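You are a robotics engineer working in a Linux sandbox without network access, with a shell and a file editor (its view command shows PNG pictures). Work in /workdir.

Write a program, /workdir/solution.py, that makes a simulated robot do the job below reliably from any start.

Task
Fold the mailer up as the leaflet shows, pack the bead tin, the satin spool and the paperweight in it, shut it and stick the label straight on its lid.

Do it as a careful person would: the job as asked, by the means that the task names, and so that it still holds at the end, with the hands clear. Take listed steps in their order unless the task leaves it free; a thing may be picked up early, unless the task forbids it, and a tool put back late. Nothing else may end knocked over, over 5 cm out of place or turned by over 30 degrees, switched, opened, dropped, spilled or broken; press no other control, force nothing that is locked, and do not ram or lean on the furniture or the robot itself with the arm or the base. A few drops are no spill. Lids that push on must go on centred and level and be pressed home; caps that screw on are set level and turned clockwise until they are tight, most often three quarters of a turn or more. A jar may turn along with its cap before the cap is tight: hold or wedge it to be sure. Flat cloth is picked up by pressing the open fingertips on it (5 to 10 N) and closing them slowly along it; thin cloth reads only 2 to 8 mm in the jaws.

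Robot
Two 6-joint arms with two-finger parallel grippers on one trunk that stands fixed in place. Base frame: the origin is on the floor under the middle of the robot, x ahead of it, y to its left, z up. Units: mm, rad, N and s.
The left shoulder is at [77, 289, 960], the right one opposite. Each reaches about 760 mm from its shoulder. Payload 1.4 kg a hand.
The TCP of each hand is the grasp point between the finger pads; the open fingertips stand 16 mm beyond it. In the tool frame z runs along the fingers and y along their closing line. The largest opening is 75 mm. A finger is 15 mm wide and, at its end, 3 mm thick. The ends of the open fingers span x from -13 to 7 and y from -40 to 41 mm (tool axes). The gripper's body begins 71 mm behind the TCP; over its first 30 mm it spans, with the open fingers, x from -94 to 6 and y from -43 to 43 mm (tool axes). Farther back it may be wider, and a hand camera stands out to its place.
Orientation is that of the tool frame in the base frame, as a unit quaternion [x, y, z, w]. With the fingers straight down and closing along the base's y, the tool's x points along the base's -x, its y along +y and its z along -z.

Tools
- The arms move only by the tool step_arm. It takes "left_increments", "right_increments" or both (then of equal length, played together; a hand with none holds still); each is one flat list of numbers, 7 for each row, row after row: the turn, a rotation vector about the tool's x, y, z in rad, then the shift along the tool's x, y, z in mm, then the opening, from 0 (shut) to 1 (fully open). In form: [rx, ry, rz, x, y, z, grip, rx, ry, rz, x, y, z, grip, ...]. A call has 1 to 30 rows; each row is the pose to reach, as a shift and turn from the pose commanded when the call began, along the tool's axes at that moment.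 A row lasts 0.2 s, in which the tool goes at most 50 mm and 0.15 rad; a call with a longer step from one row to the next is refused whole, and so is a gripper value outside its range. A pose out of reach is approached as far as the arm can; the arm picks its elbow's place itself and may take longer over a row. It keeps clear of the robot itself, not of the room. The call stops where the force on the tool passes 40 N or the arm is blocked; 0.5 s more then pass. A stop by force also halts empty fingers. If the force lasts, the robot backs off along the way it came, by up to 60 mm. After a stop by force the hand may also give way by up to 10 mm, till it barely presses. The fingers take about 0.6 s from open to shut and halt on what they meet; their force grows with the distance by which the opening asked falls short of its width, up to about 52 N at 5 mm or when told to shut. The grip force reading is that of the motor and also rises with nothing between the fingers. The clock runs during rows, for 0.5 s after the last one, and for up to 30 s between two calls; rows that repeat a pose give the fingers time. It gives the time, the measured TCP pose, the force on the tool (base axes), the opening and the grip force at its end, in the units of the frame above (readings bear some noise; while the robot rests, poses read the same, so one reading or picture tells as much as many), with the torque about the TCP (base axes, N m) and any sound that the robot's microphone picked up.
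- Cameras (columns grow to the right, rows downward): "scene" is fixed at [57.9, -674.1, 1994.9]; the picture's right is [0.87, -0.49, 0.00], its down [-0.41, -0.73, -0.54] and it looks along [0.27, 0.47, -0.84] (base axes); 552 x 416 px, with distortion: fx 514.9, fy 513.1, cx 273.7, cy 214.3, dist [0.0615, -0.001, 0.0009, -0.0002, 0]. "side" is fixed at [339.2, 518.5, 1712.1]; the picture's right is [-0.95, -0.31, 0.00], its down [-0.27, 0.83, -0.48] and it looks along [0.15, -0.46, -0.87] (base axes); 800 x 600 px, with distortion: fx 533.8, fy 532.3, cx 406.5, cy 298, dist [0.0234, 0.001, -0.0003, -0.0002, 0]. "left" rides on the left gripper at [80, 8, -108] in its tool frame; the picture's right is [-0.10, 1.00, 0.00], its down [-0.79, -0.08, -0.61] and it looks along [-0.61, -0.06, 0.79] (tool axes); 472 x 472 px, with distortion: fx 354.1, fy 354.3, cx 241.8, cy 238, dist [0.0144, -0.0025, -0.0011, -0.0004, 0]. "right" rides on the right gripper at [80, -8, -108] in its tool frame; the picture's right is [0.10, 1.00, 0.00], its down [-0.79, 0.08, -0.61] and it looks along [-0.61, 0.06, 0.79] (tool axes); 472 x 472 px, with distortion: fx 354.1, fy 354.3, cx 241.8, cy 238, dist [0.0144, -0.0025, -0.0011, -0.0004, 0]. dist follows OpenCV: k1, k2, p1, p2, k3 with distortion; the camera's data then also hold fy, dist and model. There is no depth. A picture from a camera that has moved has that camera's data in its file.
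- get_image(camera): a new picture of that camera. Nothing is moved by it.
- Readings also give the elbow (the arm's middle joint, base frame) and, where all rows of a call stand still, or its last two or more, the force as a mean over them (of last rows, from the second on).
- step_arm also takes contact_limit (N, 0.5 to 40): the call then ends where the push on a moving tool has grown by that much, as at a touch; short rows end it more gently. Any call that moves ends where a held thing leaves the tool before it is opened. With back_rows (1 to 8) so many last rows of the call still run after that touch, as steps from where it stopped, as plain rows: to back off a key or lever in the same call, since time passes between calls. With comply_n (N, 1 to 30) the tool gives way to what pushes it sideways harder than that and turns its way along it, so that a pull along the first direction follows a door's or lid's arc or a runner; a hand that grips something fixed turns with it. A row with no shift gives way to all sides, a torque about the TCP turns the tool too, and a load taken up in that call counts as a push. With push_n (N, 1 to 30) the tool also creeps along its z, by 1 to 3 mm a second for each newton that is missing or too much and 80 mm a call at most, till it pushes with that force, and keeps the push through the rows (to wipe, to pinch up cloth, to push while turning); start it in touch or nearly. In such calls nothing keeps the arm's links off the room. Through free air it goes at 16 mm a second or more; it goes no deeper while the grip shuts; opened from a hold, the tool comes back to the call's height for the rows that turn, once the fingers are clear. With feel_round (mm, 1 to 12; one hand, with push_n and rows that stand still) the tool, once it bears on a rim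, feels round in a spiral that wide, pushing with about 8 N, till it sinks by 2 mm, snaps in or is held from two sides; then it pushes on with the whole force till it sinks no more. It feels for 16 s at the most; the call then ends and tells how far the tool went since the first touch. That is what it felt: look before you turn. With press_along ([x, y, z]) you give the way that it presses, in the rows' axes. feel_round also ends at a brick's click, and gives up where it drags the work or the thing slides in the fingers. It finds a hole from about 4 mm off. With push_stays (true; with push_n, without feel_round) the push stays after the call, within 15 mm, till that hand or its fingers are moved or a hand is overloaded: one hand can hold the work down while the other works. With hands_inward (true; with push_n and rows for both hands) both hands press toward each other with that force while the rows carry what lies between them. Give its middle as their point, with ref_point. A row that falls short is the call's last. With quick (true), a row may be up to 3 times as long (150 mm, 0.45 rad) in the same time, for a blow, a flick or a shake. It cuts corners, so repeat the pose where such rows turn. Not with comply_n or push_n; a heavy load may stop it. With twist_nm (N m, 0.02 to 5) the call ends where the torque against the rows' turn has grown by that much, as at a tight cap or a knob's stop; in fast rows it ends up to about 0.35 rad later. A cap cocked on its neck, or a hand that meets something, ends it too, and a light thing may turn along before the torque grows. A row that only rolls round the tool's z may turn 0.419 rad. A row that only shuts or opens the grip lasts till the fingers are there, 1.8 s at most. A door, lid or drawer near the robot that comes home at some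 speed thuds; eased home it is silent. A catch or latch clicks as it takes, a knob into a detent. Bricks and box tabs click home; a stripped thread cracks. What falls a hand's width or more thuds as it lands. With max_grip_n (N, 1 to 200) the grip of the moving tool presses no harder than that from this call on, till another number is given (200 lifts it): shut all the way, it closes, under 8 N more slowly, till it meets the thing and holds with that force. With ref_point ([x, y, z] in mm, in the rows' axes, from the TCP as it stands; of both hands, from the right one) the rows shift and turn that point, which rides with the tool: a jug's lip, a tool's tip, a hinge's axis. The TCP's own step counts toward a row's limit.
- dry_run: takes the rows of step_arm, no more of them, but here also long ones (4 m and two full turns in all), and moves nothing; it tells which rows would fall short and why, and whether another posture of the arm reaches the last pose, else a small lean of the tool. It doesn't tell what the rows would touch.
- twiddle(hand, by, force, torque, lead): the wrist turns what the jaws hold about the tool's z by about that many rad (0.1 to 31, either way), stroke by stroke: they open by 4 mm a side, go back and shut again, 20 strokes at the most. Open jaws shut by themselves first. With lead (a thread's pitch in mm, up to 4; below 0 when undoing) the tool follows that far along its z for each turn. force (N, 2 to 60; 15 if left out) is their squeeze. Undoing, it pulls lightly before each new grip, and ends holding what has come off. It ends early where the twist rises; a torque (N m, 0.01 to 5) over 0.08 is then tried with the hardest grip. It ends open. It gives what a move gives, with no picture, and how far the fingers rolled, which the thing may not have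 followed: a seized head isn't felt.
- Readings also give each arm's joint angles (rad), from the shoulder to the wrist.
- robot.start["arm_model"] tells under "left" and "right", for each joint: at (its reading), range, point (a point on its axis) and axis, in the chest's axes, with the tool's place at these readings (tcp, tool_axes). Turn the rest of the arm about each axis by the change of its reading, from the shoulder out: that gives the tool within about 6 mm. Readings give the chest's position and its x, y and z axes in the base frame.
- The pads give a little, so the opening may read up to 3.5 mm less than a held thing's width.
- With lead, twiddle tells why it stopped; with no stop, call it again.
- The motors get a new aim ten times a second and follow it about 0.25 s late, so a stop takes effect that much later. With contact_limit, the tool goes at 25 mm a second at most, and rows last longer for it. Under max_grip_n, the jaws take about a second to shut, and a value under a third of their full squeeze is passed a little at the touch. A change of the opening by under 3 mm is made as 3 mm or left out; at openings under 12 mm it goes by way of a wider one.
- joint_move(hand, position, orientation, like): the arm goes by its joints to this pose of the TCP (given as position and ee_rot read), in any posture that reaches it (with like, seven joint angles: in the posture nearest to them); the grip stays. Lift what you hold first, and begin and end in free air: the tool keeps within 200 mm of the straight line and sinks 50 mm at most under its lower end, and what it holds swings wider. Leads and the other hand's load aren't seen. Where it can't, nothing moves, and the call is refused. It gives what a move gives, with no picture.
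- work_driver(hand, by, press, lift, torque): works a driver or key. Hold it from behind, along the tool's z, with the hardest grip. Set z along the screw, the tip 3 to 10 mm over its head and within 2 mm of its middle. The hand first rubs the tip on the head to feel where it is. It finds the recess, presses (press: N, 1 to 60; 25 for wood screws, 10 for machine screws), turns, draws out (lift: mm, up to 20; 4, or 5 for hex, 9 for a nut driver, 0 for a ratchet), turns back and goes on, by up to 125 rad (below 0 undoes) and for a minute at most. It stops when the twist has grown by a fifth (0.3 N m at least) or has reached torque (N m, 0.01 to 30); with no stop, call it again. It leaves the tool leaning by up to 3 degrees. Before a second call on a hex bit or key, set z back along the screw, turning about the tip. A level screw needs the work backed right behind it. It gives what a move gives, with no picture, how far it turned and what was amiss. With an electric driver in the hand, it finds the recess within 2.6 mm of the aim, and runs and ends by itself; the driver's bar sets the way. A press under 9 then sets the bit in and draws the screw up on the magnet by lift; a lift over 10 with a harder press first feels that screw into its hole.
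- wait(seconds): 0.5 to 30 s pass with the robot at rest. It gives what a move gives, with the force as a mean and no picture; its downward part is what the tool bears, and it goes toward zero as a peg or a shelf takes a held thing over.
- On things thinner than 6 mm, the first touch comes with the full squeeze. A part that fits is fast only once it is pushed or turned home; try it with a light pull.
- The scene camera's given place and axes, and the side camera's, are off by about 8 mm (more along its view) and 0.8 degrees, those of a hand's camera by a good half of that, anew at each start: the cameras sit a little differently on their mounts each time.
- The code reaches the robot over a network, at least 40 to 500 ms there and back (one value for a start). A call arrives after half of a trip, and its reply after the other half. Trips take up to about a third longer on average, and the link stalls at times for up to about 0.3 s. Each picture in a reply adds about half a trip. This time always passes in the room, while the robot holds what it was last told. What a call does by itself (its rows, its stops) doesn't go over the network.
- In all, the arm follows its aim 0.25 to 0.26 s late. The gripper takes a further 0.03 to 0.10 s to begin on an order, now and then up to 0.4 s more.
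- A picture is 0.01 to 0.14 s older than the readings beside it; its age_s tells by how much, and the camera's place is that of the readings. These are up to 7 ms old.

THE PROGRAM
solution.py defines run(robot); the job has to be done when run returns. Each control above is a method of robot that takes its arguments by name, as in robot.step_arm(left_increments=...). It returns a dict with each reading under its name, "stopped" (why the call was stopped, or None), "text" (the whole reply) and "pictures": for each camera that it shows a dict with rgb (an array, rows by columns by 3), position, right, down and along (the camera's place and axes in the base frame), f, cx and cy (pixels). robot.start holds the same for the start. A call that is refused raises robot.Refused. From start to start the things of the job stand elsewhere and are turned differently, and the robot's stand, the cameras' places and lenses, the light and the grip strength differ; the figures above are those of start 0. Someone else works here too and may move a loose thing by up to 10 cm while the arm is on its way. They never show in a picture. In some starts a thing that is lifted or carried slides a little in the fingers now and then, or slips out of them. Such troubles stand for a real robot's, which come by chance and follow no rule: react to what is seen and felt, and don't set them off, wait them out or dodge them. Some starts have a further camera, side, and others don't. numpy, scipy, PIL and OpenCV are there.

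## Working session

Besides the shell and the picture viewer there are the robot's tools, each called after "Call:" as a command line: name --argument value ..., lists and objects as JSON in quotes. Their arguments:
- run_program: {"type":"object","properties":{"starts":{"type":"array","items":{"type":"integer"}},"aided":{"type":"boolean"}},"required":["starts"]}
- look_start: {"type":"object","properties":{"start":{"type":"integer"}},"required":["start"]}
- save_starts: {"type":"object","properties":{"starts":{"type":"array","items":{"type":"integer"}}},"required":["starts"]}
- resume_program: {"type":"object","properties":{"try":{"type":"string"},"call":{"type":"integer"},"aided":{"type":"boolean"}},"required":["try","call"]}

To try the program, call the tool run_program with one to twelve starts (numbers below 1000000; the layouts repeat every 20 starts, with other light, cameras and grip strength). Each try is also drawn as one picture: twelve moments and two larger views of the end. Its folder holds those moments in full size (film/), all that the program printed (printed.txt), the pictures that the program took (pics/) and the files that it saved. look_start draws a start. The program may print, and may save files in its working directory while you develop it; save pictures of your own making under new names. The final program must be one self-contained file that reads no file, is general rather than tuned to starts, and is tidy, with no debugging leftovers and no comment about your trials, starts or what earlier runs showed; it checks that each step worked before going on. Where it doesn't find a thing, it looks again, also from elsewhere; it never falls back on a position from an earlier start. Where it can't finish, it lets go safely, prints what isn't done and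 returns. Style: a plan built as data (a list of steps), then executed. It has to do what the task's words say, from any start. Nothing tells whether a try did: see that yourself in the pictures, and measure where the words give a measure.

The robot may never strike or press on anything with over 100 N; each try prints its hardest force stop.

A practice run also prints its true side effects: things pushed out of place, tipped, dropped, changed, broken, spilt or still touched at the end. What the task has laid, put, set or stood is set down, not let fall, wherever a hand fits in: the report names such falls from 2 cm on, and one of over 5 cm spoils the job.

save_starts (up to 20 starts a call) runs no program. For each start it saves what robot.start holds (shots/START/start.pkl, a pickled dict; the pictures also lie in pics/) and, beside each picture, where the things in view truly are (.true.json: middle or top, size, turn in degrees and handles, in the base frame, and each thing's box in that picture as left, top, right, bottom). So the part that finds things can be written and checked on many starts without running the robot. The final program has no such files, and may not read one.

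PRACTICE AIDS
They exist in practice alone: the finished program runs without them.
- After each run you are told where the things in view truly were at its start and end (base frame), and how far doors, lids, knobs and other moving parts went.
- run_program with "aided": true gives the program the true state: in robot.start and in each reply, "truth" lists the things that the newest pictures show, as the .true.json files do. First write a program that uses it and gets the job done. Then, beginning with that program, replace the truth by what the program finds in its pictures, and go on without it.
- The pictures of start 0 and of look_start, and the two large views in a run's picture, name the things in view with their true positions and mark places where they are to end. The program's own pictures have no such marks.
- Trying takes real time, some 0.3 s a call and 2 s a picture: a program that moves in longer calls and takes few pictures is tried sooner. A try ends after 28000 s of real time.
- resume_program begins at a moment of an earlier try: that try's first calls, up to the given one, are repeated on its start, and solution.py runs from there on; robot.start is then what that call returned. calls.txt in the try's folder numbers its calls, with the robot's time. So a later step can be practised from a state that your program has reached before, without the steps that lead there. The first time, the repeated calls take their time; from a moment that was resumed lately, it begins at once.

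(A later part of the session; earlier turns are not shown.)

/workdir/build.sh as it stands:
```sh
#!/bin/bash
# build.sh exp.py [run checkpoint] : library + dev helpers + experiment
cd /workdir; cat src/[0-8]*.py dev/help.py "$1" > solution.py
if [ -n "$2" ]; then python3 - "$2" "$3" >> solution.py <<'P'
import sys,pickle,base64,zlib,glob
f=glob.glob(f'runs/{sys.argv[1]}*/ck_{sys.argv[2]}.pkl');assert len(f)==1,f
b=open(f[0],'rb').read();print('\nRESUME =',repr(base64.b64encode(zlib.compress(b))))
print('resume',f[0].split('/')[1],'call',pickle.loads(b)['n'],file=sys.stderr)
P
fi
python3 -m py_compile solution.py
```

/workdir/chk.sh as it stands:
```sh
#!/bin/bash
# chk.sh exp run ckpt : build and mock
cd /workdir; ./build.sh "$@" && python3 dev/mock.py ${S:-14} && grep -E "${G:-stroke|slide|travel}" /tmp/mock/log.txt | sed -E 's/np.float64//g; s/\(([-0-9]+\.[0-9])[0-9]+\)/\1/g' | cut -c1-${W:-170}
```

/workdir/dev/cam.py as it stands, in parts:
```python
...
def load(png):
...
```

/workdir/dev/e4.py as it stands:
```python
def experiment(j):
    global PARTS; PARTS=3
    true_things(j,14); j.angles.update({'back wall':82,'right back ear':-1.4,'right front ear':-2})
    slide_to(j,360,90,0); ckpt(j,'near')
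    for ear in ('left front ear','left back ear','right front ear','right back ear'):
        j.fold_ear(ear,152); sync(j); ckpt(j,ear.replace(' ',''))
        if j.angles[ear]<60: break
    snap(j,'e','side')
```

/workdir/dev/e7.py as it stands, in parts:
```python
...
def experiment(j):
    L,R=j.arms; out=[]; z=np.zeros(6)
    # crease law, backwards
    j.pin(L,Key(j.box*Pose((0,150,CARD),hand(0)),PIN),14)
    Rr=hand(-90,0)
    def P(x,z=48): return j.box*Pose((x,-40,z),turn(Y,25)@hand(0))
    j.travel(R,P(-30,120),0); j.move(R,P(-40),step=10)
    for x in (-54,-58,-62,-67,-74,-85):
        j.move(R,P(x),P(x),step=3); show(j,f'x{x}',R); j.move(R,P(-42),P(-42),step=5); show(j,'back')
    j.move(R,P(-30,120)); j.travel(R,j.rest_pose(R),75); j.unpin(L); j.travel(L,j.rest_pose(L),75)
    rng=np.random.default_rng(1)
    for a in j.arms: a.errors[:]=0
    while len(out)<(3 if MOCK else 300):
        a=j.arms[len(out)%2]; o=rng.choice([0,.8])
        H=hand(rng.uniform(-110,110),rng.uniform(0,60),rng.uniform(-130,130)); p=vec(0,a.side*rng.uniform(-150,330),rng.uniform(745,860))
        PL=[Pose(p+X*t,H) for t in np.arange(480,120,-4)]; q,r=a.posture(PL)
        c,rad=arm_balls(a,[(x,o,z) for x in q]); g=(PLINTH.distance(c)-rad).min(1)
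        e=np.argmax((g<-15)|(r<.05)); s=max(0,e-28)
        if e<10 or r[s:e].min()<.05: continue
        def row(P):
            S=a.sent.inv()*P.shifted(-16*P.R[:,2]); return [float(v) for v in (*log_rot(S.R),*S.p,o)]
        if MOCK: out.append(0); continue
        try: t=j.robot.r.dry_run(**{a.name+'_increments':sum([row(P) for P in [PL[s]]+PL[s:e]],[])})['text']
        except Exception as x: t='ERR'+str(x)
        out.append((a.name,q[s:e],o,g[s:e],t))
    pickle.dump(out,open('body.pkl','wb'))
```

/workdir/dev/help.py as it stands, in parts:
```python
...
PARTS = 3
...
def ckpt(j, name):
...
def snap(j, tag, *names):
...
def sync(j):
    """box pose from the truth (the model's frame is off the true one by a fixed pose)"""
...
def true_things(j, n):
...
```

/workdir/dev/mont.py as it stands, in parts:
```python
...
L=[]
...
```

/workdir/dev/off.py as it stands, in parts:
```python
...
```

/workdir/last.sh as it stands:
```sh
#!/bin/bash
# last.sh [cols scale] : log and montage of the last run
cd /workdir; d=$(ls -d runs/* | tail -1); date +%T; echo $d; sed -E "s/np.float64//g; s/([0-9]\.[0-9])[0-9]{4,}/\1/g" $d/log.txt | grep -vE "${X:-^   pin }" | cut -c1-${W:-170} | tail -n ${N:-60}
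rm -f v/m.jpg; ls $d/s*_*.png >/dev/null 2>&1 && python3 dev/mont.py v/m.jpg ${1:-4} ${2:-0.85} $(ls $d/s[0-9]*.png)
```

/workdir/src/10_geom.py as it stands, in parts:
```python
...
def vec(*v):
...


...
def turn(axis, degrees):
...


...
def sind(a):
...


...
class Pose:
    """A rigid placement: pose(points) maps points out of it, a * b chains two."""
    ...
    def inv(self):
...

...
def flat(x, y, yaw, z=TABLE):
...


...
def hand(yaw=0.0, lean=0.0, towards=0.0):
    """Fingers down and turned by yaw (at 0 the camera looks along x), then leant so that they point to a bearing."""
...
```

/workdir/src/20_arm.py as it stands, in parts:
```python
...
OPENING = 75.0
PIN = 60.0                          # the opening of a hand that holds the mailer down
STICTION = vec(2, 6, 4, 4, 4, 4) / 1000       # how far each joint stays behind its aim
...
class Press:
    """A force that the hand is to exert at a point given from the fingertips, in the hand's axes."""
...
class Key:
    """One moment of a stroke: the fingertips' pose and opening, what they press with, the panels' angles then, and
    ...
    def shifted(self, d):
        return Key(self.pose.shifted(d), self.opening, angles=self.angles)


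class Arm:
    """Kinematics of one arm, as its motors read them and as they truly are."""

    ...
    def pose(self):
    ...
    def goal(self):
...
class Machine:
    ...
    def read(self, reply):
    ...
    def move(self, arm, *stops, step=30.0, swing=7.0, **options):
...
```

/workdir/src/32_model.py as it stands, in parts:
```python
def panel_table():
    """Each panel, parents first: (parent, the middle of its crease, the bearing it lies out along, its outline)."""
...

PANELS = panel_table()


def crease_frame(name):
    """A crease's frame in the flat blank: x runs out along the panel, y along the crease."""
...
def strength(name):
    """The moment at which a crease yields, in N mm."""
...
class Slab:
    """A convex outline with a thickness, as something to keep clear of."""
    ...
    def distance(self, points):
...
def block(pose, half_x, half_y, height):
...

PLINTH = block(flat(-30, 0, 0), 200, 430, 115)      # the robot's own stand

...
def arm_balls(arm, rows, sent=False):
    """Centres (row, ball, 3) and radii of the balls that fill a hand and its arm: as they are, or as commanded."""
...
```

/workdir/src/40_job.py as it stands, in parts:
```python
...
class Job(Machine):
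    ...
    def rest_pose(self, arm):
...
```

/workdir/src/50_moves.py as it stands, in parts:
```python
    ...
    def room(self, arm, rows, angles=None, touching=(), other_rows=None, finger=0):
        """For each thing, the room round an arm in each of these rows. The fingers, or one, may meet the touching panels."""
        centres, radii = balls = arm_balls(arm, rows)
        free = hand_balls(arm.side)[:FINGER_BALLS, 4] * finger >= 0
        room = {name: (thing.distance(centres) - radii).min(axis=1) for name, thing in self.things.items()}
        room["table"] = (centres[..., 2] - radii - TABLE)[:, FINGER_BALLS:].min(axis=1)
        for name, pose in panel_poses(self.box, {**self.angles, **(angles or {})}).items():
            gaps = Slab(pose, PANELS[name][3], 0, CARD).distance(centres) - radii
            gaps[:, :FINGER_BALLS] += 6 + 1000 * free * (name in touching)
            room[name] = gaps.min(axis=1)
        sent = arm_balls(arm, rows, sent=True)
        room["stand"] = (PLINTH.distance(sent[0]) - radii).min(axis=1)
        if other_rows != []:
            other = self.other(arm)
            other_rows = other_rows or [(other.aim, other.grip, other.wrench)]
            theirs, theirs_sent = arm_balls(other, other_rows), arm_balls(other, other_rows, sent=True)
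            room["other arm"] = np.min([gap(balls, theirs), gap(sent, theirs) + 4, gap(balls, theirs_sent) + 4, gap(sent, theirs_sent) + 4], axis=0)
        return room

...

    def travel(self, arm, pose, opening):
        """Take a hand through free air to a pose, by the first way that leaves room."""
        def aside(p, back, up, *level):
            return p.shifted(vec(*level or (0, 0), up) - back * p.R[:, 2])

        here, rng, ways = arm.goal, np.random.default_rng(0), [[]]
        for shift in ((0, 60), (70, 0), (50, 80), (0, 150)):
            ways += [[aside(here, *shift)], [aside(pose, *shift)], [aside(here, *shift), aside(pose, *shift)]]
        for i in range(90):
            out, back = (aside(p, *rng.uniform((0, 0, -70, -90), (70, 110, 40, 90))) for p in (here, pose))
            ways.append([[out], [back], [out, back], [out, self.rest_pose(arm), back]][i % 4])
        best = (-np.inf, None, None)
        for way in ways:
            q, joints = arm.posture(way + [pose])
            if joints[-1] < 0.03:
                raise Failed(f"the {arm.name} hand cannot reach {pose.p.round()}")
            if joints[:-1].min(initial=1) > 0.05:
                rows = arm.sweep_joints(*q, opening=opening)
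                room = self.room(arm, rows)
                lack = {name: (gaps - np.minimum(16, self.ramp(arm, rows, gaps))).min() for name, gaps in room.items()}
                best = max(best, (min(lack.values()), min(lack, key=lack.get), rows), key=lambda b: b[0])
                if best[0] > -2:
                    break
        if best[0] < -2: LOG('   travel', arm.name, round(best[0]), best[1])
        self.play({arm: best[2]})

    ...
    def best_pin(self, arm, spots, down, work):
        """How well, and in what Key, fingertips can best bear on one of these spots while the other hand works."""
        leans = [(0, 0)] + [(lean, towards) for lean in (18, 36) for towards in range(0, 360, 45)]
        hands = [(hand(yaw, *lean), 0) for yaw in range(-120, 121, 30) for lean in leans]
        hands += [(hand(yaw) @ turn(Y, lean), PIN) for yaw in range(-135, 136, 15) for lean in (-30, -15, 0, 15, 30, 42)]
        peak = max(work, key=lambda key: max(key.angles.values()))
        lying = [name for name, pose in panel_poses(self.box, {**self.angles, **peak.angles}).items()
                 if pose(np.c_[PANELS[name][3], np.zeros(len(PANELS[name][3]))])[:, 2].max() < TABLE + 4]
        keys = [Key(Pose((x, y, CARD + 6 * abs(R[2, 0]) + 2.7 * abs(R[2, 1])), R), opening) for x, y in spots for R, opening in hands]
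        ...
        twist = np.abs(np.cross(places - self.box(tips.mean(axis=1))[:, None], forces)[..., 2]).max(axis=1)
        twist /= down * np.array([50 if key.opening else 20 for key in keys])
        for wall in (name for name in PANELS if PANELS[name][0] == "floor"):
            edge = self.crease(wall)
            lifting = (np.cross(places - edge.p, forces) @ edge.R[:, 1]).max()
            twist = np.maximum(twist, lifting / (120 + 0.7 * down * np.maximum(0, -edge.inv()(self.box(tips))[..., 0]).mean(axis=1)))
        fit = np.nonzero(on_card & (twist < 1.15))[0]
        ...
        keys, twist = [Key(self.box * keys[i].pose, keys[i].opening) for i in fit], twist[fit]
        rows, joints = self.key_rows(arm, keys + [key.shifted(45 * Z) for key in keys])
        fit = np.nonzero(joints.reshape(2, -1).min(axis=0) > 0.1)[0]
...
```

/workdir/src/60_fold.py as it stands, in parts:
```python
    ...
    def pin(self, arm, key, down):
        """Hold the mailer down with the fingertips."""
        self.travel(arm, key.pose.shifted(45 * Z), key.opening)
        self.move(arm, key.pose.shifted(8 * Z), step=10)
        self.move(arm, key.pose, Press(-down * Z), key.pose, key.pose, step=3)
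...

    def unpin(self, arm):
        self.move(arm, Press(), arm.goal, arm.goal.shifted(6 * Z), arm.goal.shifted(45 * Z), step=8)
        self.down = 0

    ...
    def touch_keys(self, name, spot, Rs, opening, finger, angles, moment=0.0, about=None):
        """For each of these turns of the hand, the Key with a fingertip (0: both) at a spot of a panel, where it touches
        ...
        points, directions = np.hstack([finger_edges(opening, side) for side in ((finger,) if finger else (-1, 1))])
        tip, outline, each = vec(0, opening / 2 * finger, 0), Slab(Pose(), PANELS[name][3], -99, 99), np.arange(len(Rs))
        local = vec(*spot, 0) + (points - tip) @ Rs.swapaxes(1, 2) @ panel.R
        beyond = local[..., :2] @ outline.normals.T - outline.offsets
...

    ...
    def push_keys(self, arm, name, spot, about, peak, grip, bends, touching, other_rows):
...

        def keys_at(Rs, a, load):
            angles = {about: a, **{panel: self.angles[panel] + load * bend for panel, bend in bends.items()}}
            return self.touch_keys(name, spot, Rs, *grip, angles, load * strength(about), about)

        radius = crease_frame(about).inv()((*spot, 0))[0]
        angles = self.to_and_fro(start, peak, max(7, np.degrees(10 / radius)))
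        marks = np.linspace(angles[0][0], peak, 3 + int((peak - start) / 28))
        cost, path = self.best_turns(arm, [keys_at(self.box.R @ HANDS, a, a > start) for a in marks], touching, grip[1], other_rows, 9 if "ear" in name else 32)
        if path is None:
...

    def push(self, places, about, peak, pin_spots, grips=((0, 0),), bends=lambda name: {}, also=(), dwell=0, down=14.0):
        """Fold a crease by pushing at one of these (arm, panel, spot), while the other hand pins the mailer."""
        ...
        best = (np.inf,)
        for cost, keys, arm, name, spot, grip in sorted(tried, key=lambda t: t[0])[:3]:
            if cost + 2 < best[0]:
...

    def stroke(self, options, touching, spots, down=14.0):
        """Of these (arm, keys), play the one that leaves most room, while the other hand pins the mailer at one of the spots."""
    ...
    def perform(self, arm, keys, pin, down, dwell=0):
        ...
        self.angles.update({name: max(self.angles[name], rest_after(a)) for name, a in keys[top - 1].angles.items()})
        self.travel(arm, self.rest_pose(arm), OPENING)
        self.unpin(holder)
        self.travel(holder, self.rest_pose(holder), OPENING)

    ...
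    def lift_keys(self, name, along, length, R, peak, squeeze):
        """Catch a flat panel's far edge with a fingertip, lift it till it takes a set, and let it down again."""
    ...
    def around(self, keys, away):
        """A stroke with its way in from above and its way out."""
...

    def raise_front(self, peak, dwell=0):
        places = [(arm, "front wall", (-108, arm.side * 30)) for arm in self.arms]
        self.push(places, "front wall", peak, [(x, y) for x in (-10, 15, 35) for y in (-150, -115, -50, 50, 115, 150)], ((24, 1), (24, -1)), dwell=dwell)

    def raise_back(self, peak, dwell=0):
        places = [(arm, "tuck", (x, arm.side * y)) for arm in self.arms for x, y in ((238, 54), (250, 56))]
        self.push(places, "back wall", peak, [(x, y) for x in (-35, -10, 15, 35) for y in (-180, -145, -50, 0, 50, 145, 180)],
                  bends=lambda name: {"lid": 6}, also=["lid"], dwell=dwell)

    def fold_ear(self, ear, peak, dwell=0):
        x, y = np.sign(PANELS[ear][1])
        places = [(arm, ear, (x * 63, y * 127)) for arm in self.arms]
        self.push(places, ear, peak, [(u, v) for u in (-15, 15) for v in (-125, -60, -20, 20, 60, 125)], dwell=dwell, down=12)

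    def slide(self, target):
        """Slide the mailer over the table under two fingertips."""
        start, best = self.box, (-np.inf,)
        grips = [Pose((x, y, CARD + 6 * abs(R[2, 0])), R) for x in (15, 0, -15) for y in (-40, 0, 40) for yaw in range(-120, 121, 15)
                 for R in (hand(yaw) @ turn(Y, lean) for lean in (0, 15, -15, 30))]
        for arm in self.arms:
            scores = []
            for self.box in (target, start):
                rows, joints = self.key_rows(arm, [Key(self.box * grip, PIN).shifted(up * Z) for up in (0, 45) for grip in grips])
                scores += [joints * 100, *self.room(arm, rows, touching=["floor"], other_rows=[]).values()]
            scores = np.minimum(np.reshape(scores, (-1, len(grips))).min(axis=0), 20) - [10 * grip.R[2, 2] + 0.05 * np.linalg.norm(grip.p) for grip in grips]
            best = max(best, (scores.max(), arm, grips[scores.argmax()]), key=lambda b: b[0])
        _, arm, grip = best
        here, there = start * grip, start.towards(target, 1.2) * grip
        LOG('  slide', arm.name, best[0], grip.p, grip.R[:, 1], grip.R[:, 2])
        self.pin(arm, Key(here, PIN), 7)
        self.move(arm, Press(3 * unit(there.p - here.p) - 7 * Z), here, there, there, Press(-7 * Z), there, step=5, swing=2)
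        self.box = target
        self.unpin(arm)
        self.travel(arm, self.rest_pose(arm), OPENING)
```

```bash
cd /workdir && N=100 X='^   pin |stroke|push|^[0-9]+ pin' W=170 ./last.sh 1 1; cat > /tmp/t.py <<'P'
exec(open('/workdir/dev/off.py').read())
import re
from collections import defaultdict
o=pickle.load(open(sorted(glob.glob('/workdir/runs/*/body.pkl'))[-1],'rb'))
st=pickle.load(open('/workdir/shots/14/start.pkl','rb')); A={n:Arm(st,n) for n in ('left','right')}
for a in A.values(): a.errors[:]=0
def nm(i): return 'f' if i<30 else 'rail' if i<42 else ['m1','m2','cam','cam2','cam3','wr','j5','j5b','wj4'][i-42] if i<51 else 'fore' if i<56 else 'up'
S=defaultdict(list); big=[]
for n,q,op,g,t in o:
    m=re.search(r"row (\d+): the arm would meet the robot's body",t)
    if not m and 'every' not in t: S['other'].append(None); continue
    k=max(0,int(m.group(1))-2) if m else len(q)-1
    c,r=arm_balls(A[n],[(q[k],op,np.zeros(6))]); d=PLINTH.distance(c[0])-r; i=d.argmin()
    S[nm(i)].append(round(d.min()) if m else None)
    if m and d.min()>12: big.append((n[0],k,nm(i),round(d.min()),c[0][i].round(),c[0][51].round(),c[0][56].round()))
for k,v in sorted(S.items()): print(k,v.count(None),sorted(x for x in v if x is not None))
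for b in big[:14]: print(*b)
P
python3 /tmp/t.py
```

```text
02:04:35
runs/052_start14
Traceback (most recent call last):
  File "solution.py", line 1165, in run
    experiment(j)
    ~~~~~~~~~~^^^
  File "solution.py", line 1196, in experiment
    j.travel(R,P(-30,120),0); j.move(R,P(-40),step=10)
    ~~~~~~~~^^^^^^^^^^^^^^^^
  File "solution.py", line 757, in travel
    raise Failed(f"the {arm.name} hand cannot reach {pose.p.round()}")
<run_path>.Failed: the right hand cannot reach [373.  52. 860.]
Traceback (most recent call last):
  File "/tmp/t.py", line 4, in <module>
    o=pickle.load(open(sorted(glob.glob('/workdir/runs/*/body.pkl'))[-1],'rb'))
                       ~~~~~~~~~~~~~~~~~~~~~~~~~~~~~~~~~~~~~~~~~~~~~^^^^
IndexError: list index out of range
```

```bash
cd /workdir && sed -i 's/Pose((0,150,CARD),hand(0)),PIN)/Pose((-5,180,CARD),hand(80)),50)/; s/turn(Y,25)@hand(0))/hand(-80))/; s/for x in (-54,-58,-62,-67,-74,-85)/for x in (-53,-58,-63,-68,-75,-85)/; s/P(-42),P(-42)/P(-38),P(-38)/; s/P(-40),step/P(-38),step/' dev/e7.py && G='travel|pin' ./chk.sh dev/e7.py 049 front
```

```text
EXC
mock t 22 Traceback (most recent call last):
  File "solution.py", line 1165, in run
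  File "solution.py", line 1198, in experiment
  File "solution.py", line 390, in move
  File "solution.py", line 321, in line
Failed: the right hand cannot reach [341.  46. 788.]

resume 049_start14 call 160
```

```bash
cd /workdir && sed -i 's/hand(-80))/hand(-55))/; s/(x,-40,z)/(x,-55,z)/' dev/e7.py && G='travel|pin' ./chk.sh dev/e7.py 049 front
```

```text
mock t 55 okresume 049_start14 call 160
```

Call:
resume_program --try "049_start14" --call 160 --aided true

```text
start 14: the program ran to its end; ended at 557 s after 321 calls; force stops 0; side effects: none; picture: runs/053_start14/film.png
truly, at the start (base frame, mm): mailer middle [356.0, 108.0, 741.0], turned -88.0 degrees; bead tin middle [399.0, -214.0, 758.0], turned -74.0 degrees; mailer inside top [360.0, 108.0, 743.0], turned -88.0 degrees; satin spool middle [312.0, -230.0, 758.0], turned -74.0 degrees; paperweight middle [482.0, -185.0, 758.0], turned -68.0 degrees; label middle [371.0, 424.0, 815.0], turned -107.0 degrees; mailer left outer wall middle [352.0, 228.0, 741.0], turned to -0.0 degrees (shut 90.0, open 0.0); mailer left wall top middle [350.0, 263.0, 741.0], turned to 0.0 degrees (shut 90.0, open 0.0); mailer left front ear middle [268.0, 213.0, 741.0], turned to -0.0 degrees (shut 90.0, open 0.0); mailer left back ear middle [436.0, 220.0, 741.0], turned to 0.0 degrees (shut 90.0, open 0.0); mailer front wall middle [271.0, 105.0, 741.0], turned to 0.0 degrees (shut 90.0, open 0.0); mailer left inner wall middle [349.0, 297.0, 741.0], turned to 0.0 degrees (shut 90.0, open 0.0); mailer back wall middle [442.0, 111.0, 741.0], turned to -0.0 degrees (shut 90.0, open 0.0); mailer left lid wing middle [522.0, 215.0, 741.0], turned to 0.0 degrees (shut 90.0, open 0.0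); mailer lid middle [526.0, 115.0, 741.0], turned to -0.0 degrees (shut 90.0, open 0.0); mailer right outer wall middle [361.0, -12.0, 741.0], turned to -0.0 degrees (shut 90.0, open 0.0)
truly, at the end (base frame, mm): mailer middle [405.0, 99.0, 741.0], turned -79.0 degrees; bead tin middle [400.0, -215.0, 758.0], turned -74.0 degrees; satin spool middle [312.0, -230.0, 758.0], turned -74.0 degrees; paperweight middle [484.0, -185.0, 758.0], turned -68.0 degrees; label middle [372.0, 424.0, 815.0], turned -107.0 degrees; label feeder middle [408.0, 413.0, 777.0], turned -107.0 degrees; mailer left inner wall middle [369.0, 284.0, 743.0], turned to 0.9 degrees (shut 90.0, open 0.0); mailer left lid wing middle [451.0, 210.0, 856.0], turned to 0.0 degrees (shut 90.0, open 0.0); mailer left wall top middle [375.0, 251.0, 742.0], turned to 0.8 degrees (shut 90.0, open 0.0); mailer left front ear middle [319.0, 193.0, 769.0], turned to -8.0 degrees (shut 90.0, open 0.0); mailer left back ear middle [442.0, 217.0, 771.0], turned to 0.7 degrees (shut 90.0, open 0.0); mailer left outer wall middle [382.0, 216.0, 741.0], turned to -0.0 degrees (shut 90.0, open 0.0); order picking board middle [398.0, -209.0, 744.0], turned -74.0 degrees; mailer tuck flap middle [471.0, 111.0, 936.0], turned to 1.4 degrees (shut 90.0, open 0.0); mailer lid middle [470.0, 111.0, 856.0], turned to 9.4 degrees (shut 90.0, open 0.0); mailer front wall middle [343.0, 87.0, 771.0], turned to 73.2 degrees (shut 90.0, open 0.0)
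truly, parts that move: mailer left outer wall turns from 90 (shut) to 0 (open) degrees: -0 at the start, -0 to -0 on the way, -0 at the end; mailer left wall top turns from 90 (shut) to 0 (open) degrees: 0 at the start, 0 to 1 on the way, 0.8 at the end; mailer left front ear turns from 90 (shut) to 0 (open) degrees: -0 at the start, -8 to -0 on the way, -8 at the end; mailer left back ear turns from 90 (shut) to 0 (open) degrees: 0 at the start, 0 to 0.7 on the way, 0.7 at the end; mailer front wall turns from 90 (shut) to 0 (open) degrees: 0 at the start, 0 to 86.4 on the way, 73.2 at the end; mailer left inner wall turns from 90 (shut) to 0 (open) degrees: 0 at the start, 0 to 1 on the way, 0.9 at the end; mailer back wall turns from 90 (shut) to 0 (open) degrees: -0 at the start, -0 to 88.9 on the way, 79.3 at the end; mailer left lid wing turns from 90 (shut) to 0 (open) degrees: 0 at the start, 0 to 0 on the way, 0 at the end
```

```bash
cd /workdir && N=100 X='^   pin |stroke|push|^[0-9]+ pin' W=170 ./last.sh 1 1; python3 /tmp/t.py
```

```text
02:07:18
runs/053_start14
   call 165 ['the right forearm leant on something, up to 6 N'] None
   call 166 ['the right forearm leant on something, up to 5 N'] None
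166 x-53 r at[-36.3 -47.  62.8] err[16.7 8. 14.8] felt[-1.6 -0.3 -3.2] op0.0 | M405,98,741 11 t0 Liw=1.0 Lwt=1.0 Lfe=-8.0 lid=11.4 fw=86.3 bw=83.5 Rlidwg=1.1 Rfe=-7.9
   call 167 ['the right forearm leant on something, up to 4 N'] None
167 back | M405,98,742 11 t0 bw=80.1
   call 168 ['the right forearm leant on something, up to 5 N'] None
168 x-58 r at[-41.2 -47.3 62.8] err[16.8 7.7 14.8] felt[-1.5 -0.2 -3.3] op0.0 | M405,98,741 11 t0 bw=84.7
   call 169 ['the right forearm leant on something, up to 5 N'] None
169 back | M405,98,742 11 t0 bw=79.7
   call 170 ['the right forearm leant on something, up to 5 N'] None
170 x-63 r at[-45.6 -47.  63. ] err[17.4 8. 15. ] felt[-1.4 -0.1 -3.8] op0.0 | M405,98,741 11 t0 bw=85.6
   call 171 ['the right forearm leant on something, up to 5 N'] None
171 back | M405,98,742 11 t0 bw=79.3
   call 172 ['the right forearm leant on something, up to 5 N'] None
172 x-68 r at[-52.1 -47.1 62.4] err[15.9 7.9 14.4] felt[-1.4 -0.3 -3.2] op0.0 | M405,98,741 11 t0 lid=12.3 bw=87.1
   call 173 ['the right forearm leant on something, up to 5 N'] None
173 back | M405,99,741 11 t0 bw=79.1
   call 174 ['the right forearm leant on something, up to 4 N'] None
174 x-75 r at[-59.2 -47.7 61.9] err[15.8 7.3 13.9] felt[-1.4 -0.1 -3.5] op0.0 | M405,99,741 11 t0 fw=80.7 bw=88.9
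   call 175 ['the right forearm leant on something, up to 4 N'] None
175 back | M405,99,742 11 t0 bw=79.4
   call 176 ['the right forearm leant on something, up to 5 N'] None
176 x-85 r at[-68.9 -48.5 60.8] err[16.1 6.5 12.8] felt[-1.4 0.2 -4. ] op0.0 | M405,99,741 11 t0 fw=73.2
   call 177 ['the right forearm leant on something, up to 5 N'] None
177 back | M405,99,742 11 t0 
cam 41 [-15, -15, -14, -14, -14, -14, -14, -14, -14, -14, -14, -14, -14, -13, -13, -13, -13, -13, -13, -13, -13, -13, -13, -12, -12, -12, -12, -12, -12, -12, -11, -11, -11, -10, -9, -9, -9, -9, -4, -4, -3, -3, -3, 0, 1, 1, 2, 3, 4, 6, 14, 18]
cam2 0 [-15, -11, -10, -4]
cam3 0 [-9, -8, -8, -7, -4]
f 4 [-11, -9, -8, -8, -7, -6, -6, -4, -4, -4, -4, -4, -3, -3, -3, -3, -3, -2, -2, -2, -2, -2, -1, -1, -1, -1, -1, -1, -1, -1, 0, 0, 0, 0, 0, 0, 0, 0, 1, 1, 1, 1, 1, 1, 1, 1, 2, 2, 2, 2, 2, 3, 3, 3, 4, 4, 4, 4, 5, 5, 5, 7, 8, 8, 10, 12, 12, 12, 17, 18, 18, 19, 19, 23, 24, 25, 25, 25, 25, 26, 27, 40, 55]
fore 1 []
m2 0 [-5, 3]
rail 6 [-12, -11, -10, -9, -9, -8, -7, -7, -7, -6, -6, -6, -5, -5, -4, -3, -3, -3, -1, -1, -1, -1, 0, 0, 0, 0, 1, 1, 1, 1, 1, 2, 2, 2, 2, 2, 2, 2, 3, 5, 5, 5, 6, 6, 6, 6, 7, 7, 7, 7, 7, 8, 8, 9, 9, 9, 9, 10, 10, 11, 11, 12, 12, 13, 15, 16, 16, 18, 18, 19, 19, 19, 20, 20, 21, 21, 21, 21, 21, 43]
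up 10 []
wj4 1 [-3]
wr 5 [-10, -9, -9, -7, -5]
l 22 rail 21 [183.  47. 884.] [ 230.   68. 1056.] [ 114.  227. 1214.]
r 25 rail 15 [ 186. -114.  875.] [ 198. -149. 1054.] [  72. -286. 1224.]
l 17 f 18 [195.  23. 864.] [ 203.    9. 1076.] [ 109.  201. 1208.]
r 15 rail 19 [ 190. -180.  877.] [ 217. -162. 1054.] [  77. -285. 1224.]
r 15 f 25 [ 200. -201.  870.] [ 219. -123. 1064.] [  88. -268. 1223.]
l 16 rail 21 [186. 250. 882.] [ 233.  209. 1050.] [  71.  294. 1224.]
r 16 rail 21 [187. -44. 882.] [ 193. -107. 1046.] [  91. -255. 1222.]
l 14 f 40 [214. 309. 814.] [ 268.  294. 1055.] [  81.  299. 1224.]
r 6 rail 21 [183. -81. 884.] [ 189. -111. 1064.] [  79. -272. 1224.]
l 12 rail 43 [211. 348. 890.] [ 256.  360. 1065.] [  69.  303. 1224.]
r 15 f 25 [ 204. -274.  871.] [ 215. -272. 1065.] [  17. -308. 1216.]
l 13 rail 16 [177. 104. 881.] [ 155.  146. 1059.] [  54.  310. 1222.]
r 10 rail 21 [ 180. -244.  886.] [ 151. -269. 1065.] [ -62. -342. 1178.]
l 6 rail 20 [183. 400. 883.] [ 173.  367. 1061.] [  -4.  262. 1206.]
```

```bash
cd /workdir && cat > /tmp/t2.py <<'P'
exec(open('/tmp/t.py').read().split("S=defaultdict")[0])
C=[];hit=[]
for n,q,op,g,t in o:
    m=re.search(r"row (\d+): the arm would meet the robot's body",t)
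    if not m and 'every' not in t: continue
    k=int(m.group(1))-2 if m else len(q)-1
    if k<1: continue
    c,r=arm_balls(A[n],[(q[k],op,np.zeros(6))]); C.append(c[0]); hit.append(bool(m))
C=np.array(C); hit=np.array(hit); keep=np.r_[0:44,45:53]
def d(v): return (block(flat(v[0]-200,0,0),200,v[2],v[1]-740).distance(C[:,keep])-r[keep]).min(1)
f=least_squares(lambda v: np.where(hit,d(v),np.minimum(d(v),0)),[170,860,430],loss='soft_l1',f_scale=2)
print(f.x,np.percentile(f.fun[hit],[0,5,25,50,75,95,98,100]),np.percentile(f.fun[~hit],[0,5,25]))
for i in np.argsort(-f.fun)[:6]: print(round(f.fun[i]),C[i,0].round(),C[i,47].round(),C[i,49].round(),C[i,55].round())
P
python3 /tmp/t2.py
```

```text
[172.8 862.5 408.8] [-22.4 -12.7  -6.   -0.8  10.4  20.2  23.5  50.8] [-7.5  0.   0. ]
51 [ 247. -304.  840.] [ 257. -296. 1014.] [ 327. -295. 1026.] [  73. -300. 1193.]
38 [229. 303. 813.] [266. 294. 981.] [337. 292. 979.] [ 118.  298. 1190.]
36 [240. 303. 829.] [256. 360. 990.] [324. 381. 991.] [ 107.  314. 1192.]
26 [ 309. -303.  775.] [ 264. -271.  941.] [ 326. -263.  975.] [ 127. -291. 1180.]
24 [315. 219. 811.] [262. 346. 913.] [322. 360. 950.] [ 161.  323. 1168.]
23 [ 288. -147.  809.] [276.  -2. 906.] [310.  46. 866.] [ 211.  -91. 1099.]
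```

```bash
cd /workdir && python3 - <<'P'
import re
s=open('src/32_model.py').read()
s=s.replace("PLINTH = block(flat(-30, 0, 0), 200, 430, 115)      # the robot's own stand","PLINTH = block(flat(-22, 0, 0), 200, 430, 128)      # the robot's own stand\nTRUNK = block(flat(-60, 0, 0), 200, 400, 330)")
open('src/32_model.py','w').write(s)
s=open('src/50_moves.py').read()
s=s.replace('''room["stand"] = (PLINTH.distance(sent[0]) - radii).min(axis=1)''','''room["stand"] = (PLINTH.distance(sent[0]) - radii).min(axis=1)
        room["trunk"] = (TRUNK.distance(sent[0]) - radii)[:, :-10].min(axis=1)''')
s=s.replace("(hand(yaw) @ turn(Y, lean), PIN) for yaw in range(-135, 136, 15) for lean in (-30, -15, 0, 15, 30, 42)]","(hand(yaw) @ turn(Y, lean), opening) for yaw in range(-135, 136, 15) for lean in (-30, -15, 0, 15, 30, 42) for opening in PINS]")
s=s.replace("[50 if key.opening else 20 for key in keys]","[20 + key.opening / 2 for key in keys]")
s=s.replace("    def travel(self, arm, pose, opening):","    def travel(self, arm, pose, opening=None):")
open('src/50_moves.py','w').write(s)
s=open('src/20_arm.py').read()
s=s.replace("PIN = 60.0                          # the opening of a hand","PINS = 60.0, 32.0                   # the openings of a hand")
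open('src/20_arm.py','w').write(s)
s=open('src/60_fold.py').read()
s=s.replace("self.rest_pose(arm), OPENING)","self.rest_pose(arm))").replace("self.rest_pose(holder), OPENING)","self.rest_pose(holder))")
s=s.replace("Key(self.box * grip, PIN)","Key(self.box * grip, PINS[1])").replace("Key(here, PIN)","Key(here, PINS[1])")
s=s.replace("arm.goal.shifted(45 * Z), step=8)","arm.goal.shifted(-45 * arm.goal.R[:, 2]), step=8)")
s=s.replace("self.travel(arm, key.pose.shifted(45 * Z), key.opening)\n        self.move(arm, key.pose.shifted(8 * Z), step=10)","self.travel(arm, key.backed(45).pose, key.opening)\n        self.move(arm, key.backed(8).pose, step=10)")
s=s.replace("PINS[1]).shifted(up * Z) for up","PINS[1]).backed(up) for up")
open('src/60_fold.py','w').write(s)
s=open('src/50_moves.py').read()
s=s.replace("[key.shifted(45 * Z) for key in keys]","[key.backed(45) for key in keys]")
open('src/50_moves.py','w').write(s)
s=open('src/20_arm.py').read()
s=s.replace('''        return Key(self.pose.shifted(d), self.opening, angles=self.angles)
''','''        return Key(self.pose.shifted(d), self.opening, angles=self.angles)

    def backed(self, distance):
        return self.shifted(-distance * self.pose.R[:, 2])
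''')
open('src/20_arm.py','w').write(s)
P
G='push|travel|slide' W=250 ./chk.sh dev/e4.py 049 front
```

```text
mock t 167 ok
  slide left 11.38658368105278 [-15.  -40.    2.2] [1. 0. 0.] [ 0.  0. -1.]
  push left front ear 152 [(3.7), inf] 6.069510363050352 ('left front ear', (0, 0), 9.1) ('left', (11.0, 'front wall'), 'slant', [25, 5, 2, 2, 2, 2, 2])
  push left back ear 152 [(13.8), inf] 16.32009181050649 ('left back ear', (0, 0), 8.9) ('left', (4.2, 'left lid wing'), 'slant', [2, 2, 2, 1, 2, 1, 2])
  push right front ear 152 [(4.4), (6.9)] 7.717832427938944 ('right front ear', (0, 0), 11.8) ('right', (5.1, 'stand'), 'slant', [2, 2, 2, 2, 2, 2, 2])
  push right back ear 152 [inf, (14.0)] 14.964779661181442 ('right back ear', (0, 0), 11.6) ('right', (5.5, 'right outer wall'), 'slant', [2, 2, 2, 1, 2, 1, 2])resume 049_start14 call 160
```

```bash
cd /workdir && ls runs | tail -2 && cat dev/e4.py && G='xxx' ./chk.sh dev/e4.py 049 front
```

```text
052_start14
053_start14
def experiment(j):
    global PARTS; PARTS=3
    true_things(j,14); j.angles.update({'back wall':82,'right back ear':-1.4,'right front ear':-2})
    slide_to(j,360,90,0); ckpt(j,'near')
    for ear in ('left front ear','left back ear','right front ear','right back ear'):
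        j.fold_ear(ear,152); sync(j); ckpt(j,ear.replace(' ',''))
        if j.angles[ear]<60: break
    snap(j,'e','side')
mock t 167 okresume 049_start14 call 160
```

Call:
resume_program --try "049_start14" --call 160 --aided true

```text
start 14: the program ran to its end; ended at 673 s after 51 calls; force stops 0; side effects: none; picture: runs/054_start14/film.png
truly, at the start (base frame, mm): mailer middle [356.0, 108.0, 741.0], turned -88.0 degrees; bead tin middle [399.0, -214.0, 758.0], turned -74.0 degrees; mailer inside top [360.0, 108.0, 743.0], turned -88.0 degrees; satin spool middle [312.0, -230.0, 758.0], turned -74.0 degrees; paperweight middle [482.0, -185.0, 758.0], turned -68.0 degrees; label middle [371.0, 424.0, 815.0], turned -107.0 degrees; mailer left outer wall middle [352.0, 228.0, 741.0], turned to -0.0 degrees (shut 90.0, open 0.0); mailer left wall top middle [350.0, 263.0, 741.0], turned to 0.0 degrees (shut 90.0, open 0.0); mailer left front ear middle [268.0, 213.0, 741.0], turned to -0.0 degrees (shut 90.0, open 0.0); mailer left back ear middle [436.0, 220.0, 741.0], turned to 0.0 degrees (shut 90.0, open 0.0); mailer front wall middle [271.0, 105.0, 741.0], turned to 0.0 degrees (shut 90.0, open 0.0); mailer left inner wall middle [349.0, 297.0, 741.0], turned to 0.0 degrees (shut 90.0, open 0.0); mailer back wall middle [442.0, 111.0, 741.0], turned to -0.0 degrees (shut 90.0, open 0.0); mailer left lid wing middle [522.0, 215.0, 741.0], turned to 0.0 degrees (shut 90.0, open 0.0); mailer lid middle [526.0, 115.0, 741.0], turned to -0.0 degrees (shut 90.0, open 0.0); mailer right outer wall middle [361.0, -12.0, 741.0], turned to -0.0 degrees (shut 90.0, open 0.0)
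truly, at the end (base frame, mm): mailer middle [364.0, 88.0, 742.0], turned -90.0 degrees; bead tin middle [400.0, -215.0, 758.0], turned -74.0 degrees; satin spool middle [312.0, -230.0, 758.0], turned -74.0 degrees; paperweight middle [484.0, -185.0, 758.0], turned -68.0 degrees; label middle [371.0, 424.0, 815.0], turned -107.0 degrees; label feeder middle [408.0, 412.0, 777.0], turned -107.0 degrees; mailer left inner wall middle [365.0, 278.0, 742.0], turned to 0.7 degrees (shut 90.0, open 0.0); mailer left wall top middle [365.0, 243.0, 742.0], turned to 1.0 degrees (shut 90.0, open 0.0); mailer left lid wing middle [465.0, 188.0, 847.0], turned to 0.0 degrees (shut 90.0, open 0.0); mailer left front ear middle [325.0, 175.0, 777.0], turned to 86.1 degrees (shut 90.0, open 0.0); mailer left outer wall middle [365.0, 208.0, 742.0], turned to -0.0 degrees (shut 90.0, open 0.0); order picking board middle [398.0, -209.0, 744.0], turned -74.0 degrees; mailer left back ear middle [412.0, 177.0, 779.0], turned to 79.8 degrees (shut 90.0, open 0.0); mailer tuck flap middle [491.0, 88.0, 923.0], turned to 1.3 degrees (shut 90.0, open 0.0); mailer lid middle [465.0, 88.0, 847.0], turned to 8.4 degrees (shut 90.0, open 0.0); mailer front wall middle [302.0, 89.0, 772.0], turned to 74.6 degrees (shut 90.0, open 0.0)
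truly, parts that move: mailer left outer wall turns from 90 (shut) to 0 (open) degrees: -0 at the start, -0.1 to 6.8 on the way, -0 at the end; mailer left wall top turns from 90 (shut) to 0 (open) degrees: 0 at the start, 0 to 1 on the way, 1 at the end; mailer left front ear turns from 90 (shut) to 0 (open) degrees: -0 at the start, -8 to 167 on the way, 86.1 at the end; mailer left back ear turns from 90 (shut) to 0 (open) degrees: 0 at the start, 0 to 157.3 on the way, 79.8 at the end; mailer front wall turns from 90 (shut) to 0 (open) degrees: 0 at the start, 0 to 86.4 on the way, 74.6 at the end; mailer left inner wall turns from 90 (shut) to 0 (open) degrees: 0 at the start, 0 to 1 on the way, 0.7 at the end; mailer back wall turns from 90 (shut) to 0 (open) degrees: -0 at the start, -0 to 82 on the way, 62.3 at the end; mailer left lid wing turns from 90 (shut) to 0 (open) degrees: 0 at the start, 0 to 0 on the way, 0 at the end
```

```bash
cd /workdir && N=100 X='^   pin |stroke|push|^[0-9]+ pin' W=170 ./last.sh 1 1
```

```text
02:31:53
runs/054_start14
  slide left 11.8 [-15.  -40.    2.2] [1. 0. 0.] [ 0.  0. -1.]
== ckpt near call 166 t 491.8
171 {'front ear': 36} l at[-33.1 120.8 15. ] err[1.4 -0.6 1.2] felt[1.5 -1.1 -0.6] op0.0 | M362,90,742 0 t0 Lfe=35.4
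172 {'front ear': 94} l at[-14.6 85.8 17.6] err[-0.9 -2.6 -0. ] felt[-0.2 -1.1 0.1] op0.0 | M362,90,742 0 t0 Lfe=99.2
173 {'front ear': 152} l at[-36.3 49.2 12.3] err[-6.4 -1.4 -2.4] felt[-1.3 -0.2 -0.1] op0.0 | M362,90,741 0 t0 Lfe=167.0 fw=75.6
174 off | M363,90,742 0 t0 Lfe=86.3
== ckpt leftfrontear call 177 t 535.5
182 {' back ear': 46} l at[28.3 114.  14.5] err[-2.7 -5.4 -0.4] felt[-1.6 0.1 1. ] op0.0 | M363,90,742 0 t0 Lbe=55.9
183 {' back ear': 105} l at[13. 77.6 19.5] err[-1.1 -2.4 1.1] felt[0.7 -1.3 -0.4] op0.0 | M363,90,742 0 t0 Lbe=107.0
184 {' back ear': 152} l at[36.8 48.5 16.1] err[5. -1.3 1.3] felt[0.7 0. 0.1] op0.0 | M363,90,742 0 t0 Lbe=157.3 bw=75.4
185 off | M363,90,741 0 t0 Lbe=80.0
== ckpt leftbackear call 188 t 576.4
193 {'front ear': 36} r at[-34.1 -117.6  19.6] err[1.7 4.1 4.5] felt[2.2 1.4 -0.2] op0.0 | M363,90,744 0 t2 Low=1.8 fw=79.8 Rfe=41.6
194 {'front ear': 94} r at[-13.5 -84.4 24.5] err[1.4 4. 4. ] felt[0.2 1.8 -0.5] op0.0 | M363,90,742 0 t0 Low=-0.1 Rfe=99.5
195 {'front ear': 152} r at[-35.9 -50.3 15.7] err[-5.4 0.6 -0.8] felt[-1.  0.9 -0.7] op0.0 | M363,90,741 0 t0 fw=75.0 Rfe=159.8
196 off | M363,90,741 0 t0 Rfe=82.8
== ckpt rightfrontear call 199 t 629.1
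204 {' back ear': 45} r at[ 32.9 -117.1  16.6] err[0.3 3. 0.6] felt[-1.3 0.5 0.1] op0.0 | M363,89,742 0 t0 Lwt=0.9 Rbe=47.7
205 {' back ear': 104} r at[28.9 -80.2 28.2] err[13.3 -2.  7.7] felt[-0.9 2.7 -1. ] op0.0 | M364,90,752 0 t7 Low=6.8 bw=62.3 Row=-1.9 Rbe=97.3
206 {' back ear': 152} r at[36.5 -57.2 14.7] err[4.1 -7.3 -1.4] felt[1.  1.8 -0.1] op0.0 | M364,90,746 0 t3 Low=3.1 bw=58.8 Rbe=153.2 Rlidwg=63.3
207 off | M364,89,741 0 t0 Low=-0.1 Row=-0.0 Rbe=77.9 Rlidwg=48.4
== ckpt rightbackear call 210 t 673.1
211 snap e | M364,88,742 0 t0 lid=8.4
```

```bash
cd /workdir && python3 - <<'P'
s=open('src/60_fold.py').read()
s=s.replace('''        tip, outline, each = vec(0, opening / 2 * finger, 0), Slab(Pose(), PANELS[name][3], -99, 99), np.arange(len(Rs))
''','''        face = COVER if name == "lid" and self.angles["tuck"] < 20 else PANELS[name][3]
        tip, outline, each = vec(0, opening / 2 * finger, 0), Slab(Pose(), face, -99, 99), np.arange(len(Rs))
''')
s=s.replace("return self.touch_keys(name, spot, Rs, *grip, angles, load * strength(about), about)","return self.touch_keys(name, spot(a), Rs, *grip, angles, load * strength(about), about)")
s=s.replace("radius = crease_frame(about).inv()((*spot, 0))[0]","radius = crease_frame(about).inv()((*spot(start), 0))[0]")
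s=s.replace('9 if "ear" in name else 32','15 if "ear" in name else 32')
a=s.index("    def raise_front"); b=s.index("    def slide")
s=s[:a]+'''    def raise_front(self, peak, dwell=0):
        places = [(arm, "front wall", lambda a, y=arm.side * 28: (-107, y)) for arm in self.arms]
        self.push(places, "front wall", peak, [(x, y) for x in (-10, 15, 35) for y in (-150, -115, -50, 50, 115, 150)], ((24, 1), (24, -1)), dwell=dwell)

    def raise_back(self, peak, dwell=0):
        """Push the tuck flap at first, and lower down the lid as it comes over, so that its own crease keeps straight."""
        places = [(arm, "lid", lambda a, x=x, y=arm.side * 55: (np.interp(a, (105, 145), (x, 130)), y)) for arm in self.arms for x in (238, 250)]
        self.push(places, "back wall", peak, [(x, y) for x in (-35, -10, 15, 35) for y in (-180, -145, -50, 0, 50, 145, 180)],
                  bends=lambda name: {"lid": 4}, also=["tuck"], dwell=dwell)

    def fold_ear(self, ear, peak, dwell=0):
        """Push at the ear's foot, where that does not tip its wall."""
        x, y = np.sign(PANELS[ear][1])
        places = [(arm, ear, lambda a: (x * 63, y * 127)) for arm in self.arms]
        self.push(places, ear, peak, [(u, v) for u in (-15, 15) for v in (-125, -60, -20, 20, 60, 125)], dwell=dwell, down=12)

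    def flap_angles(self, side, outer, rolled):
        return {side + " outer wall": outer, side + " wall top": rolled / 2, side + " inner wall": rolled / 2}

    def raise_side_keys(self, side, lean, pitch):
        """Catch a side flap's far edge, stand the flap up, and start it over."""
        s, inner, outer = 1 if side == "left" else -1, side + " inner wall", side + " outer wall"

        def leaning(back):
            return turn(Y, back) @ hand(-90 * s) @ turn(Y, pitch * min(1, (back - 10) / 20))

        keys = []
        if self.angles[outer] + self.angles[inner] < 8:
            keys = self.lift_keys(inner, 0, 61.4, leaning(10), 32, 12)
        low, bent = max(3, self.angles[outer]), max(14, 2 * self.angles[inner])
        states = [(low - 4, bent - 8, 0)] + [(a, bent, min(1, (a - low) / 20)) for a in np.linspace(low, 91, 13)] + [(91, b, 1) for b in (bent + 10, bent + 20, bent + 30)]
        states += [(91, bent + 15, 0.6), (78, bent + 10, 0.4), (62, bent + 8, 0.2), (48, bent + 6, 0), (38, bent + 6, 0)]
        for i, (a, b, load) in enumerate(states):
            R = self.crease(outer).R @ leaning(min(lean, 14 + 7 * i, max(12, 95 - a)))
            spot = (np.interp(a, (30, 70), (0, -18)), s * (219.4 - min(14, 4 + 2.5 * i)))
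            keys += self.touch_keys(inner, spot, R[None], 28, np.sign(leaning(10)[0, 1]), self.flap_angles(side, a, b), load * strength(outer), outer)
        return (keys if keys[0].angles.keys() == {inner} else self.around(keys, 4 * self.crease(outer).R[:, 0])[:-2]) + [keys[-1].backed(45)]

    def roll_side_keys(self, side, x, pitch):
        """Push a standing flap up and over with the inner finger, then pinch it home against the outer one."""
        s, inner, outer = 1 if side == "left" else -1, side + " inner wall", side + " outer wall"
        low, bent, crease = self.angles[outer], self.angles[inner] + self.angles[side + " wall top"], self.crease(outer)
        states = [(a, bent, np.clip((a - low) / 30, 0, 1)) for a in np.linspace(low - 8, 91, 9)] + [(91, b, 1) for b in np.arange(180, bent + 5, -9)[::-1]]
        keys = []
        for a, b, load in states:
            R = crease.R @ turn(Y, np.interp(a + b, (100, 170), (22, 0))) @ hand(-90 * s) @ turn(Y, pitch)
            finger = -np.sign((crease.R.T @ R)[0, 1])
            key, = self.touch_keys(inner, (x, s * 205), R[None], 62, finger, self.flap_angles(side, a, b), load * strength(outer), outer if a < 91 else inner)
            tip = key.pose((0, 31 * finger, 0))
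            if b > 90:
                key.opening = min(62, 0.5 - crease.inv()(tip)[0] + np.interp(b, (90, 108), (6, 0)))
                key.pose.p = tip - key.pose.R @ vec(0, key.opening / 2 * finger, 0)
                key.press = Press(key.press.force * Z - 2 * sind(b - 90) * crease.R[:, 0], (0, key.opening / 2 * finger, 0))
            keys.append(key)
        shut, free = (Key(keys[-1].pose, opening, angles=keys[-1].angles) for opening in (0, 26))
        return self.around(keys, 4 * crease.R[:, 0])[:-2] + [shut] * 6 + [free] * 3 + [free.backed(70)]

    def side_spots(self, side):
        return [(x, y if side == "left" else -y) for x in (-15, 0, 15) for y in (0, -20, -40, -60)]

    def raise_side(self, side):
        arm = getattr(self, side)
        self.stroke([(arm, self.raise_side_keys(side, lean, pitch)) for lean in (36, 30) for pitch in (20, 12, 28)],
                    [f"{side} inner wall", f"{side} wall top", f"{side} outer wall"], self.side_spots(side), 16)

    def roll_side(self, side):
        arm = getattr(self, side)
        self.stroke([(arm, self.roll_side_keys(side, x, pitch)) for x in (-18, -26, -10) for pitch in (18, 12, 25)],
                    [f"{side} {name}" for name in ("inner wall", "wall top", "outer wall", "front ear", "back ear")], self.side_spots(side))

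'''+s[b:]
open('src/60_fold.py','w').write(s)
s=open('src/32_model.py').read()
s=s.replace("PANELS = panel_table()\n","PANELS = panel_table()\nCOVER = [(117, 76), (265, 73), (278.5, 58), (278.5, -58), (265, -73), (117, -76)]     # the lid with its flap unfolded\n")
open('src/32_model.py','w').write(s)
s=open('src/50_moves.py').read()
s=s.replace("lifting / (120 + 0.7","lifting / (160 + 0.7")
open('src/50_moves.py','w').write(s)
P
cat > dev/e4.py <<'P'
def experiment(j):
    global PARTS; PARTS=4
    true_things(j,14)
    j.raise_back(162,12); sync(j); ckpt(j,'back')
    if j.angles['back wall']<70: return
    j.raise_front(165,12); snap(j,'f'); sync(j); ckpt(j,'front')
P
G='push|travel|slide|  pin' W=230 ./chk.sh dev/e4.py 048 fstart | awk '/push/{print p; print} {p=$0} /mock|EXC|File|Fail|Error|resume/'
```

```text
mock t 116 ok
   pin right [ -10.  -180.     2.2] 32.0 [0.7 0.7 0. ] [ 0.  0. -1.] twist 0.8 (15, 'board')
  push back wall 162 [(8.0), (6.7), (17.0), inf] 7.792475692828927 ('lid', (0, 0), 11.2) ('left', (18.7, 'left lid wing'), 'slant', [40, 24, 2, 4, 2, 6])
   pin right [ -10.  -115.     3.8] 60.0 [0.9 0.5 0. ] [-0.1  0.2 -1. ] twist 1.1 (3, 'right front ear')
  push front wall 165 [(1.9), (0.2), (0.2), (2.0)] 19.925563237387287 ('front wall', (24, -1), -3.7) ('left', (27.1, 'floor'), 'slant', [4, 1, 1, 1, 1, 1])resume 048_start14 call 128
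```

```bash
cd /workdir && python3 - <<'P'
s=open('src/60_fold.py').read()
s=s.replace("lambda a, y=arm.side * 28: (-107, y)) for arm in self.arms]","lambda a, y=y: (-107, y)) for arm in self.arms for y in (-28, 28)]")
s=s.replace("for x in (-10, 15, 35) for y in (-150, -115, -50, 50, 115, 150)], ((24, 1), (24, -1)), dwell=dwell)","for x in (-15, 0, 15) for y in (-185, -160, -130, -50, 50, 130, 160, 185)], ((24, 1), (24, -1)), dwell=dwell, down=20)")
s=s.replace("key=lambda t: t[0])[:3]:","key=lambda t: t[0])[:6]:")
open('src/60_fold.py','w').write(s)
P
time G='push|travel|slide|  pin' W=230 ./chk.sh dev/e4.py 048 fstart | tail -9
```

```text
mock t 120 ok
   pin right [ -10.  -180.     2.2] 32.0 [0.7 0.7 0. ] [ 0.  0. -1.] twist 0.8 (15, 'board')
  push back wall 162 [(8.0), (6.7), (17.0), inf] 7.792475692828927 ('lid', (0, 0), 11.2) ('left', (18.7, 'left lid wing'), 'slant', [40, 24, 2, 4, 2, 6])
   pin left [ 15.  185.    3.8] 32.0 [0.3 1.  0. ] [-0.2  0.1 -1. ] twist 1.13 (13, 'feeder')
   pin left [ 15.  185.    3.8] 32.0 [0.3 1.  0. ] [-0.2  0.1 -1. ] twist 1.13 (13, 'feeder')
   pin left [-15.  185.    3.8] 60.0 [0.9 0.5 0. ] [ 0.1 -0.2 -1. ] twist 1.1 (14, 'left lid wing')
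   pin left [-15.  185.    3.8] 60.0 [0.9 0.5 0. ] [ 0.1 -0.2 -1. ] twist 1.1 (14, 'left lid wing')
   pin right [   0.  -185.     5.2] 60.0 [-1.  -0.3  0. ] [-0.1  0.5 -0.9] twist 0.81 (20, 'right lid wing')
  push front wall 165 [(1.7), (0.2), (1.9), (0.2), (0.2), (2.0), (0.2), (3.0)] 1.5693299814305075 ('front wall', (24, -1), 10.7) ('left', (26.1, 'floor'), 'slant', [1, 1, 1, 1, 1, 1])resume 048_start14 call 128

real	0m38.870s
user	0m40.224s
sys	0m0.175s
```

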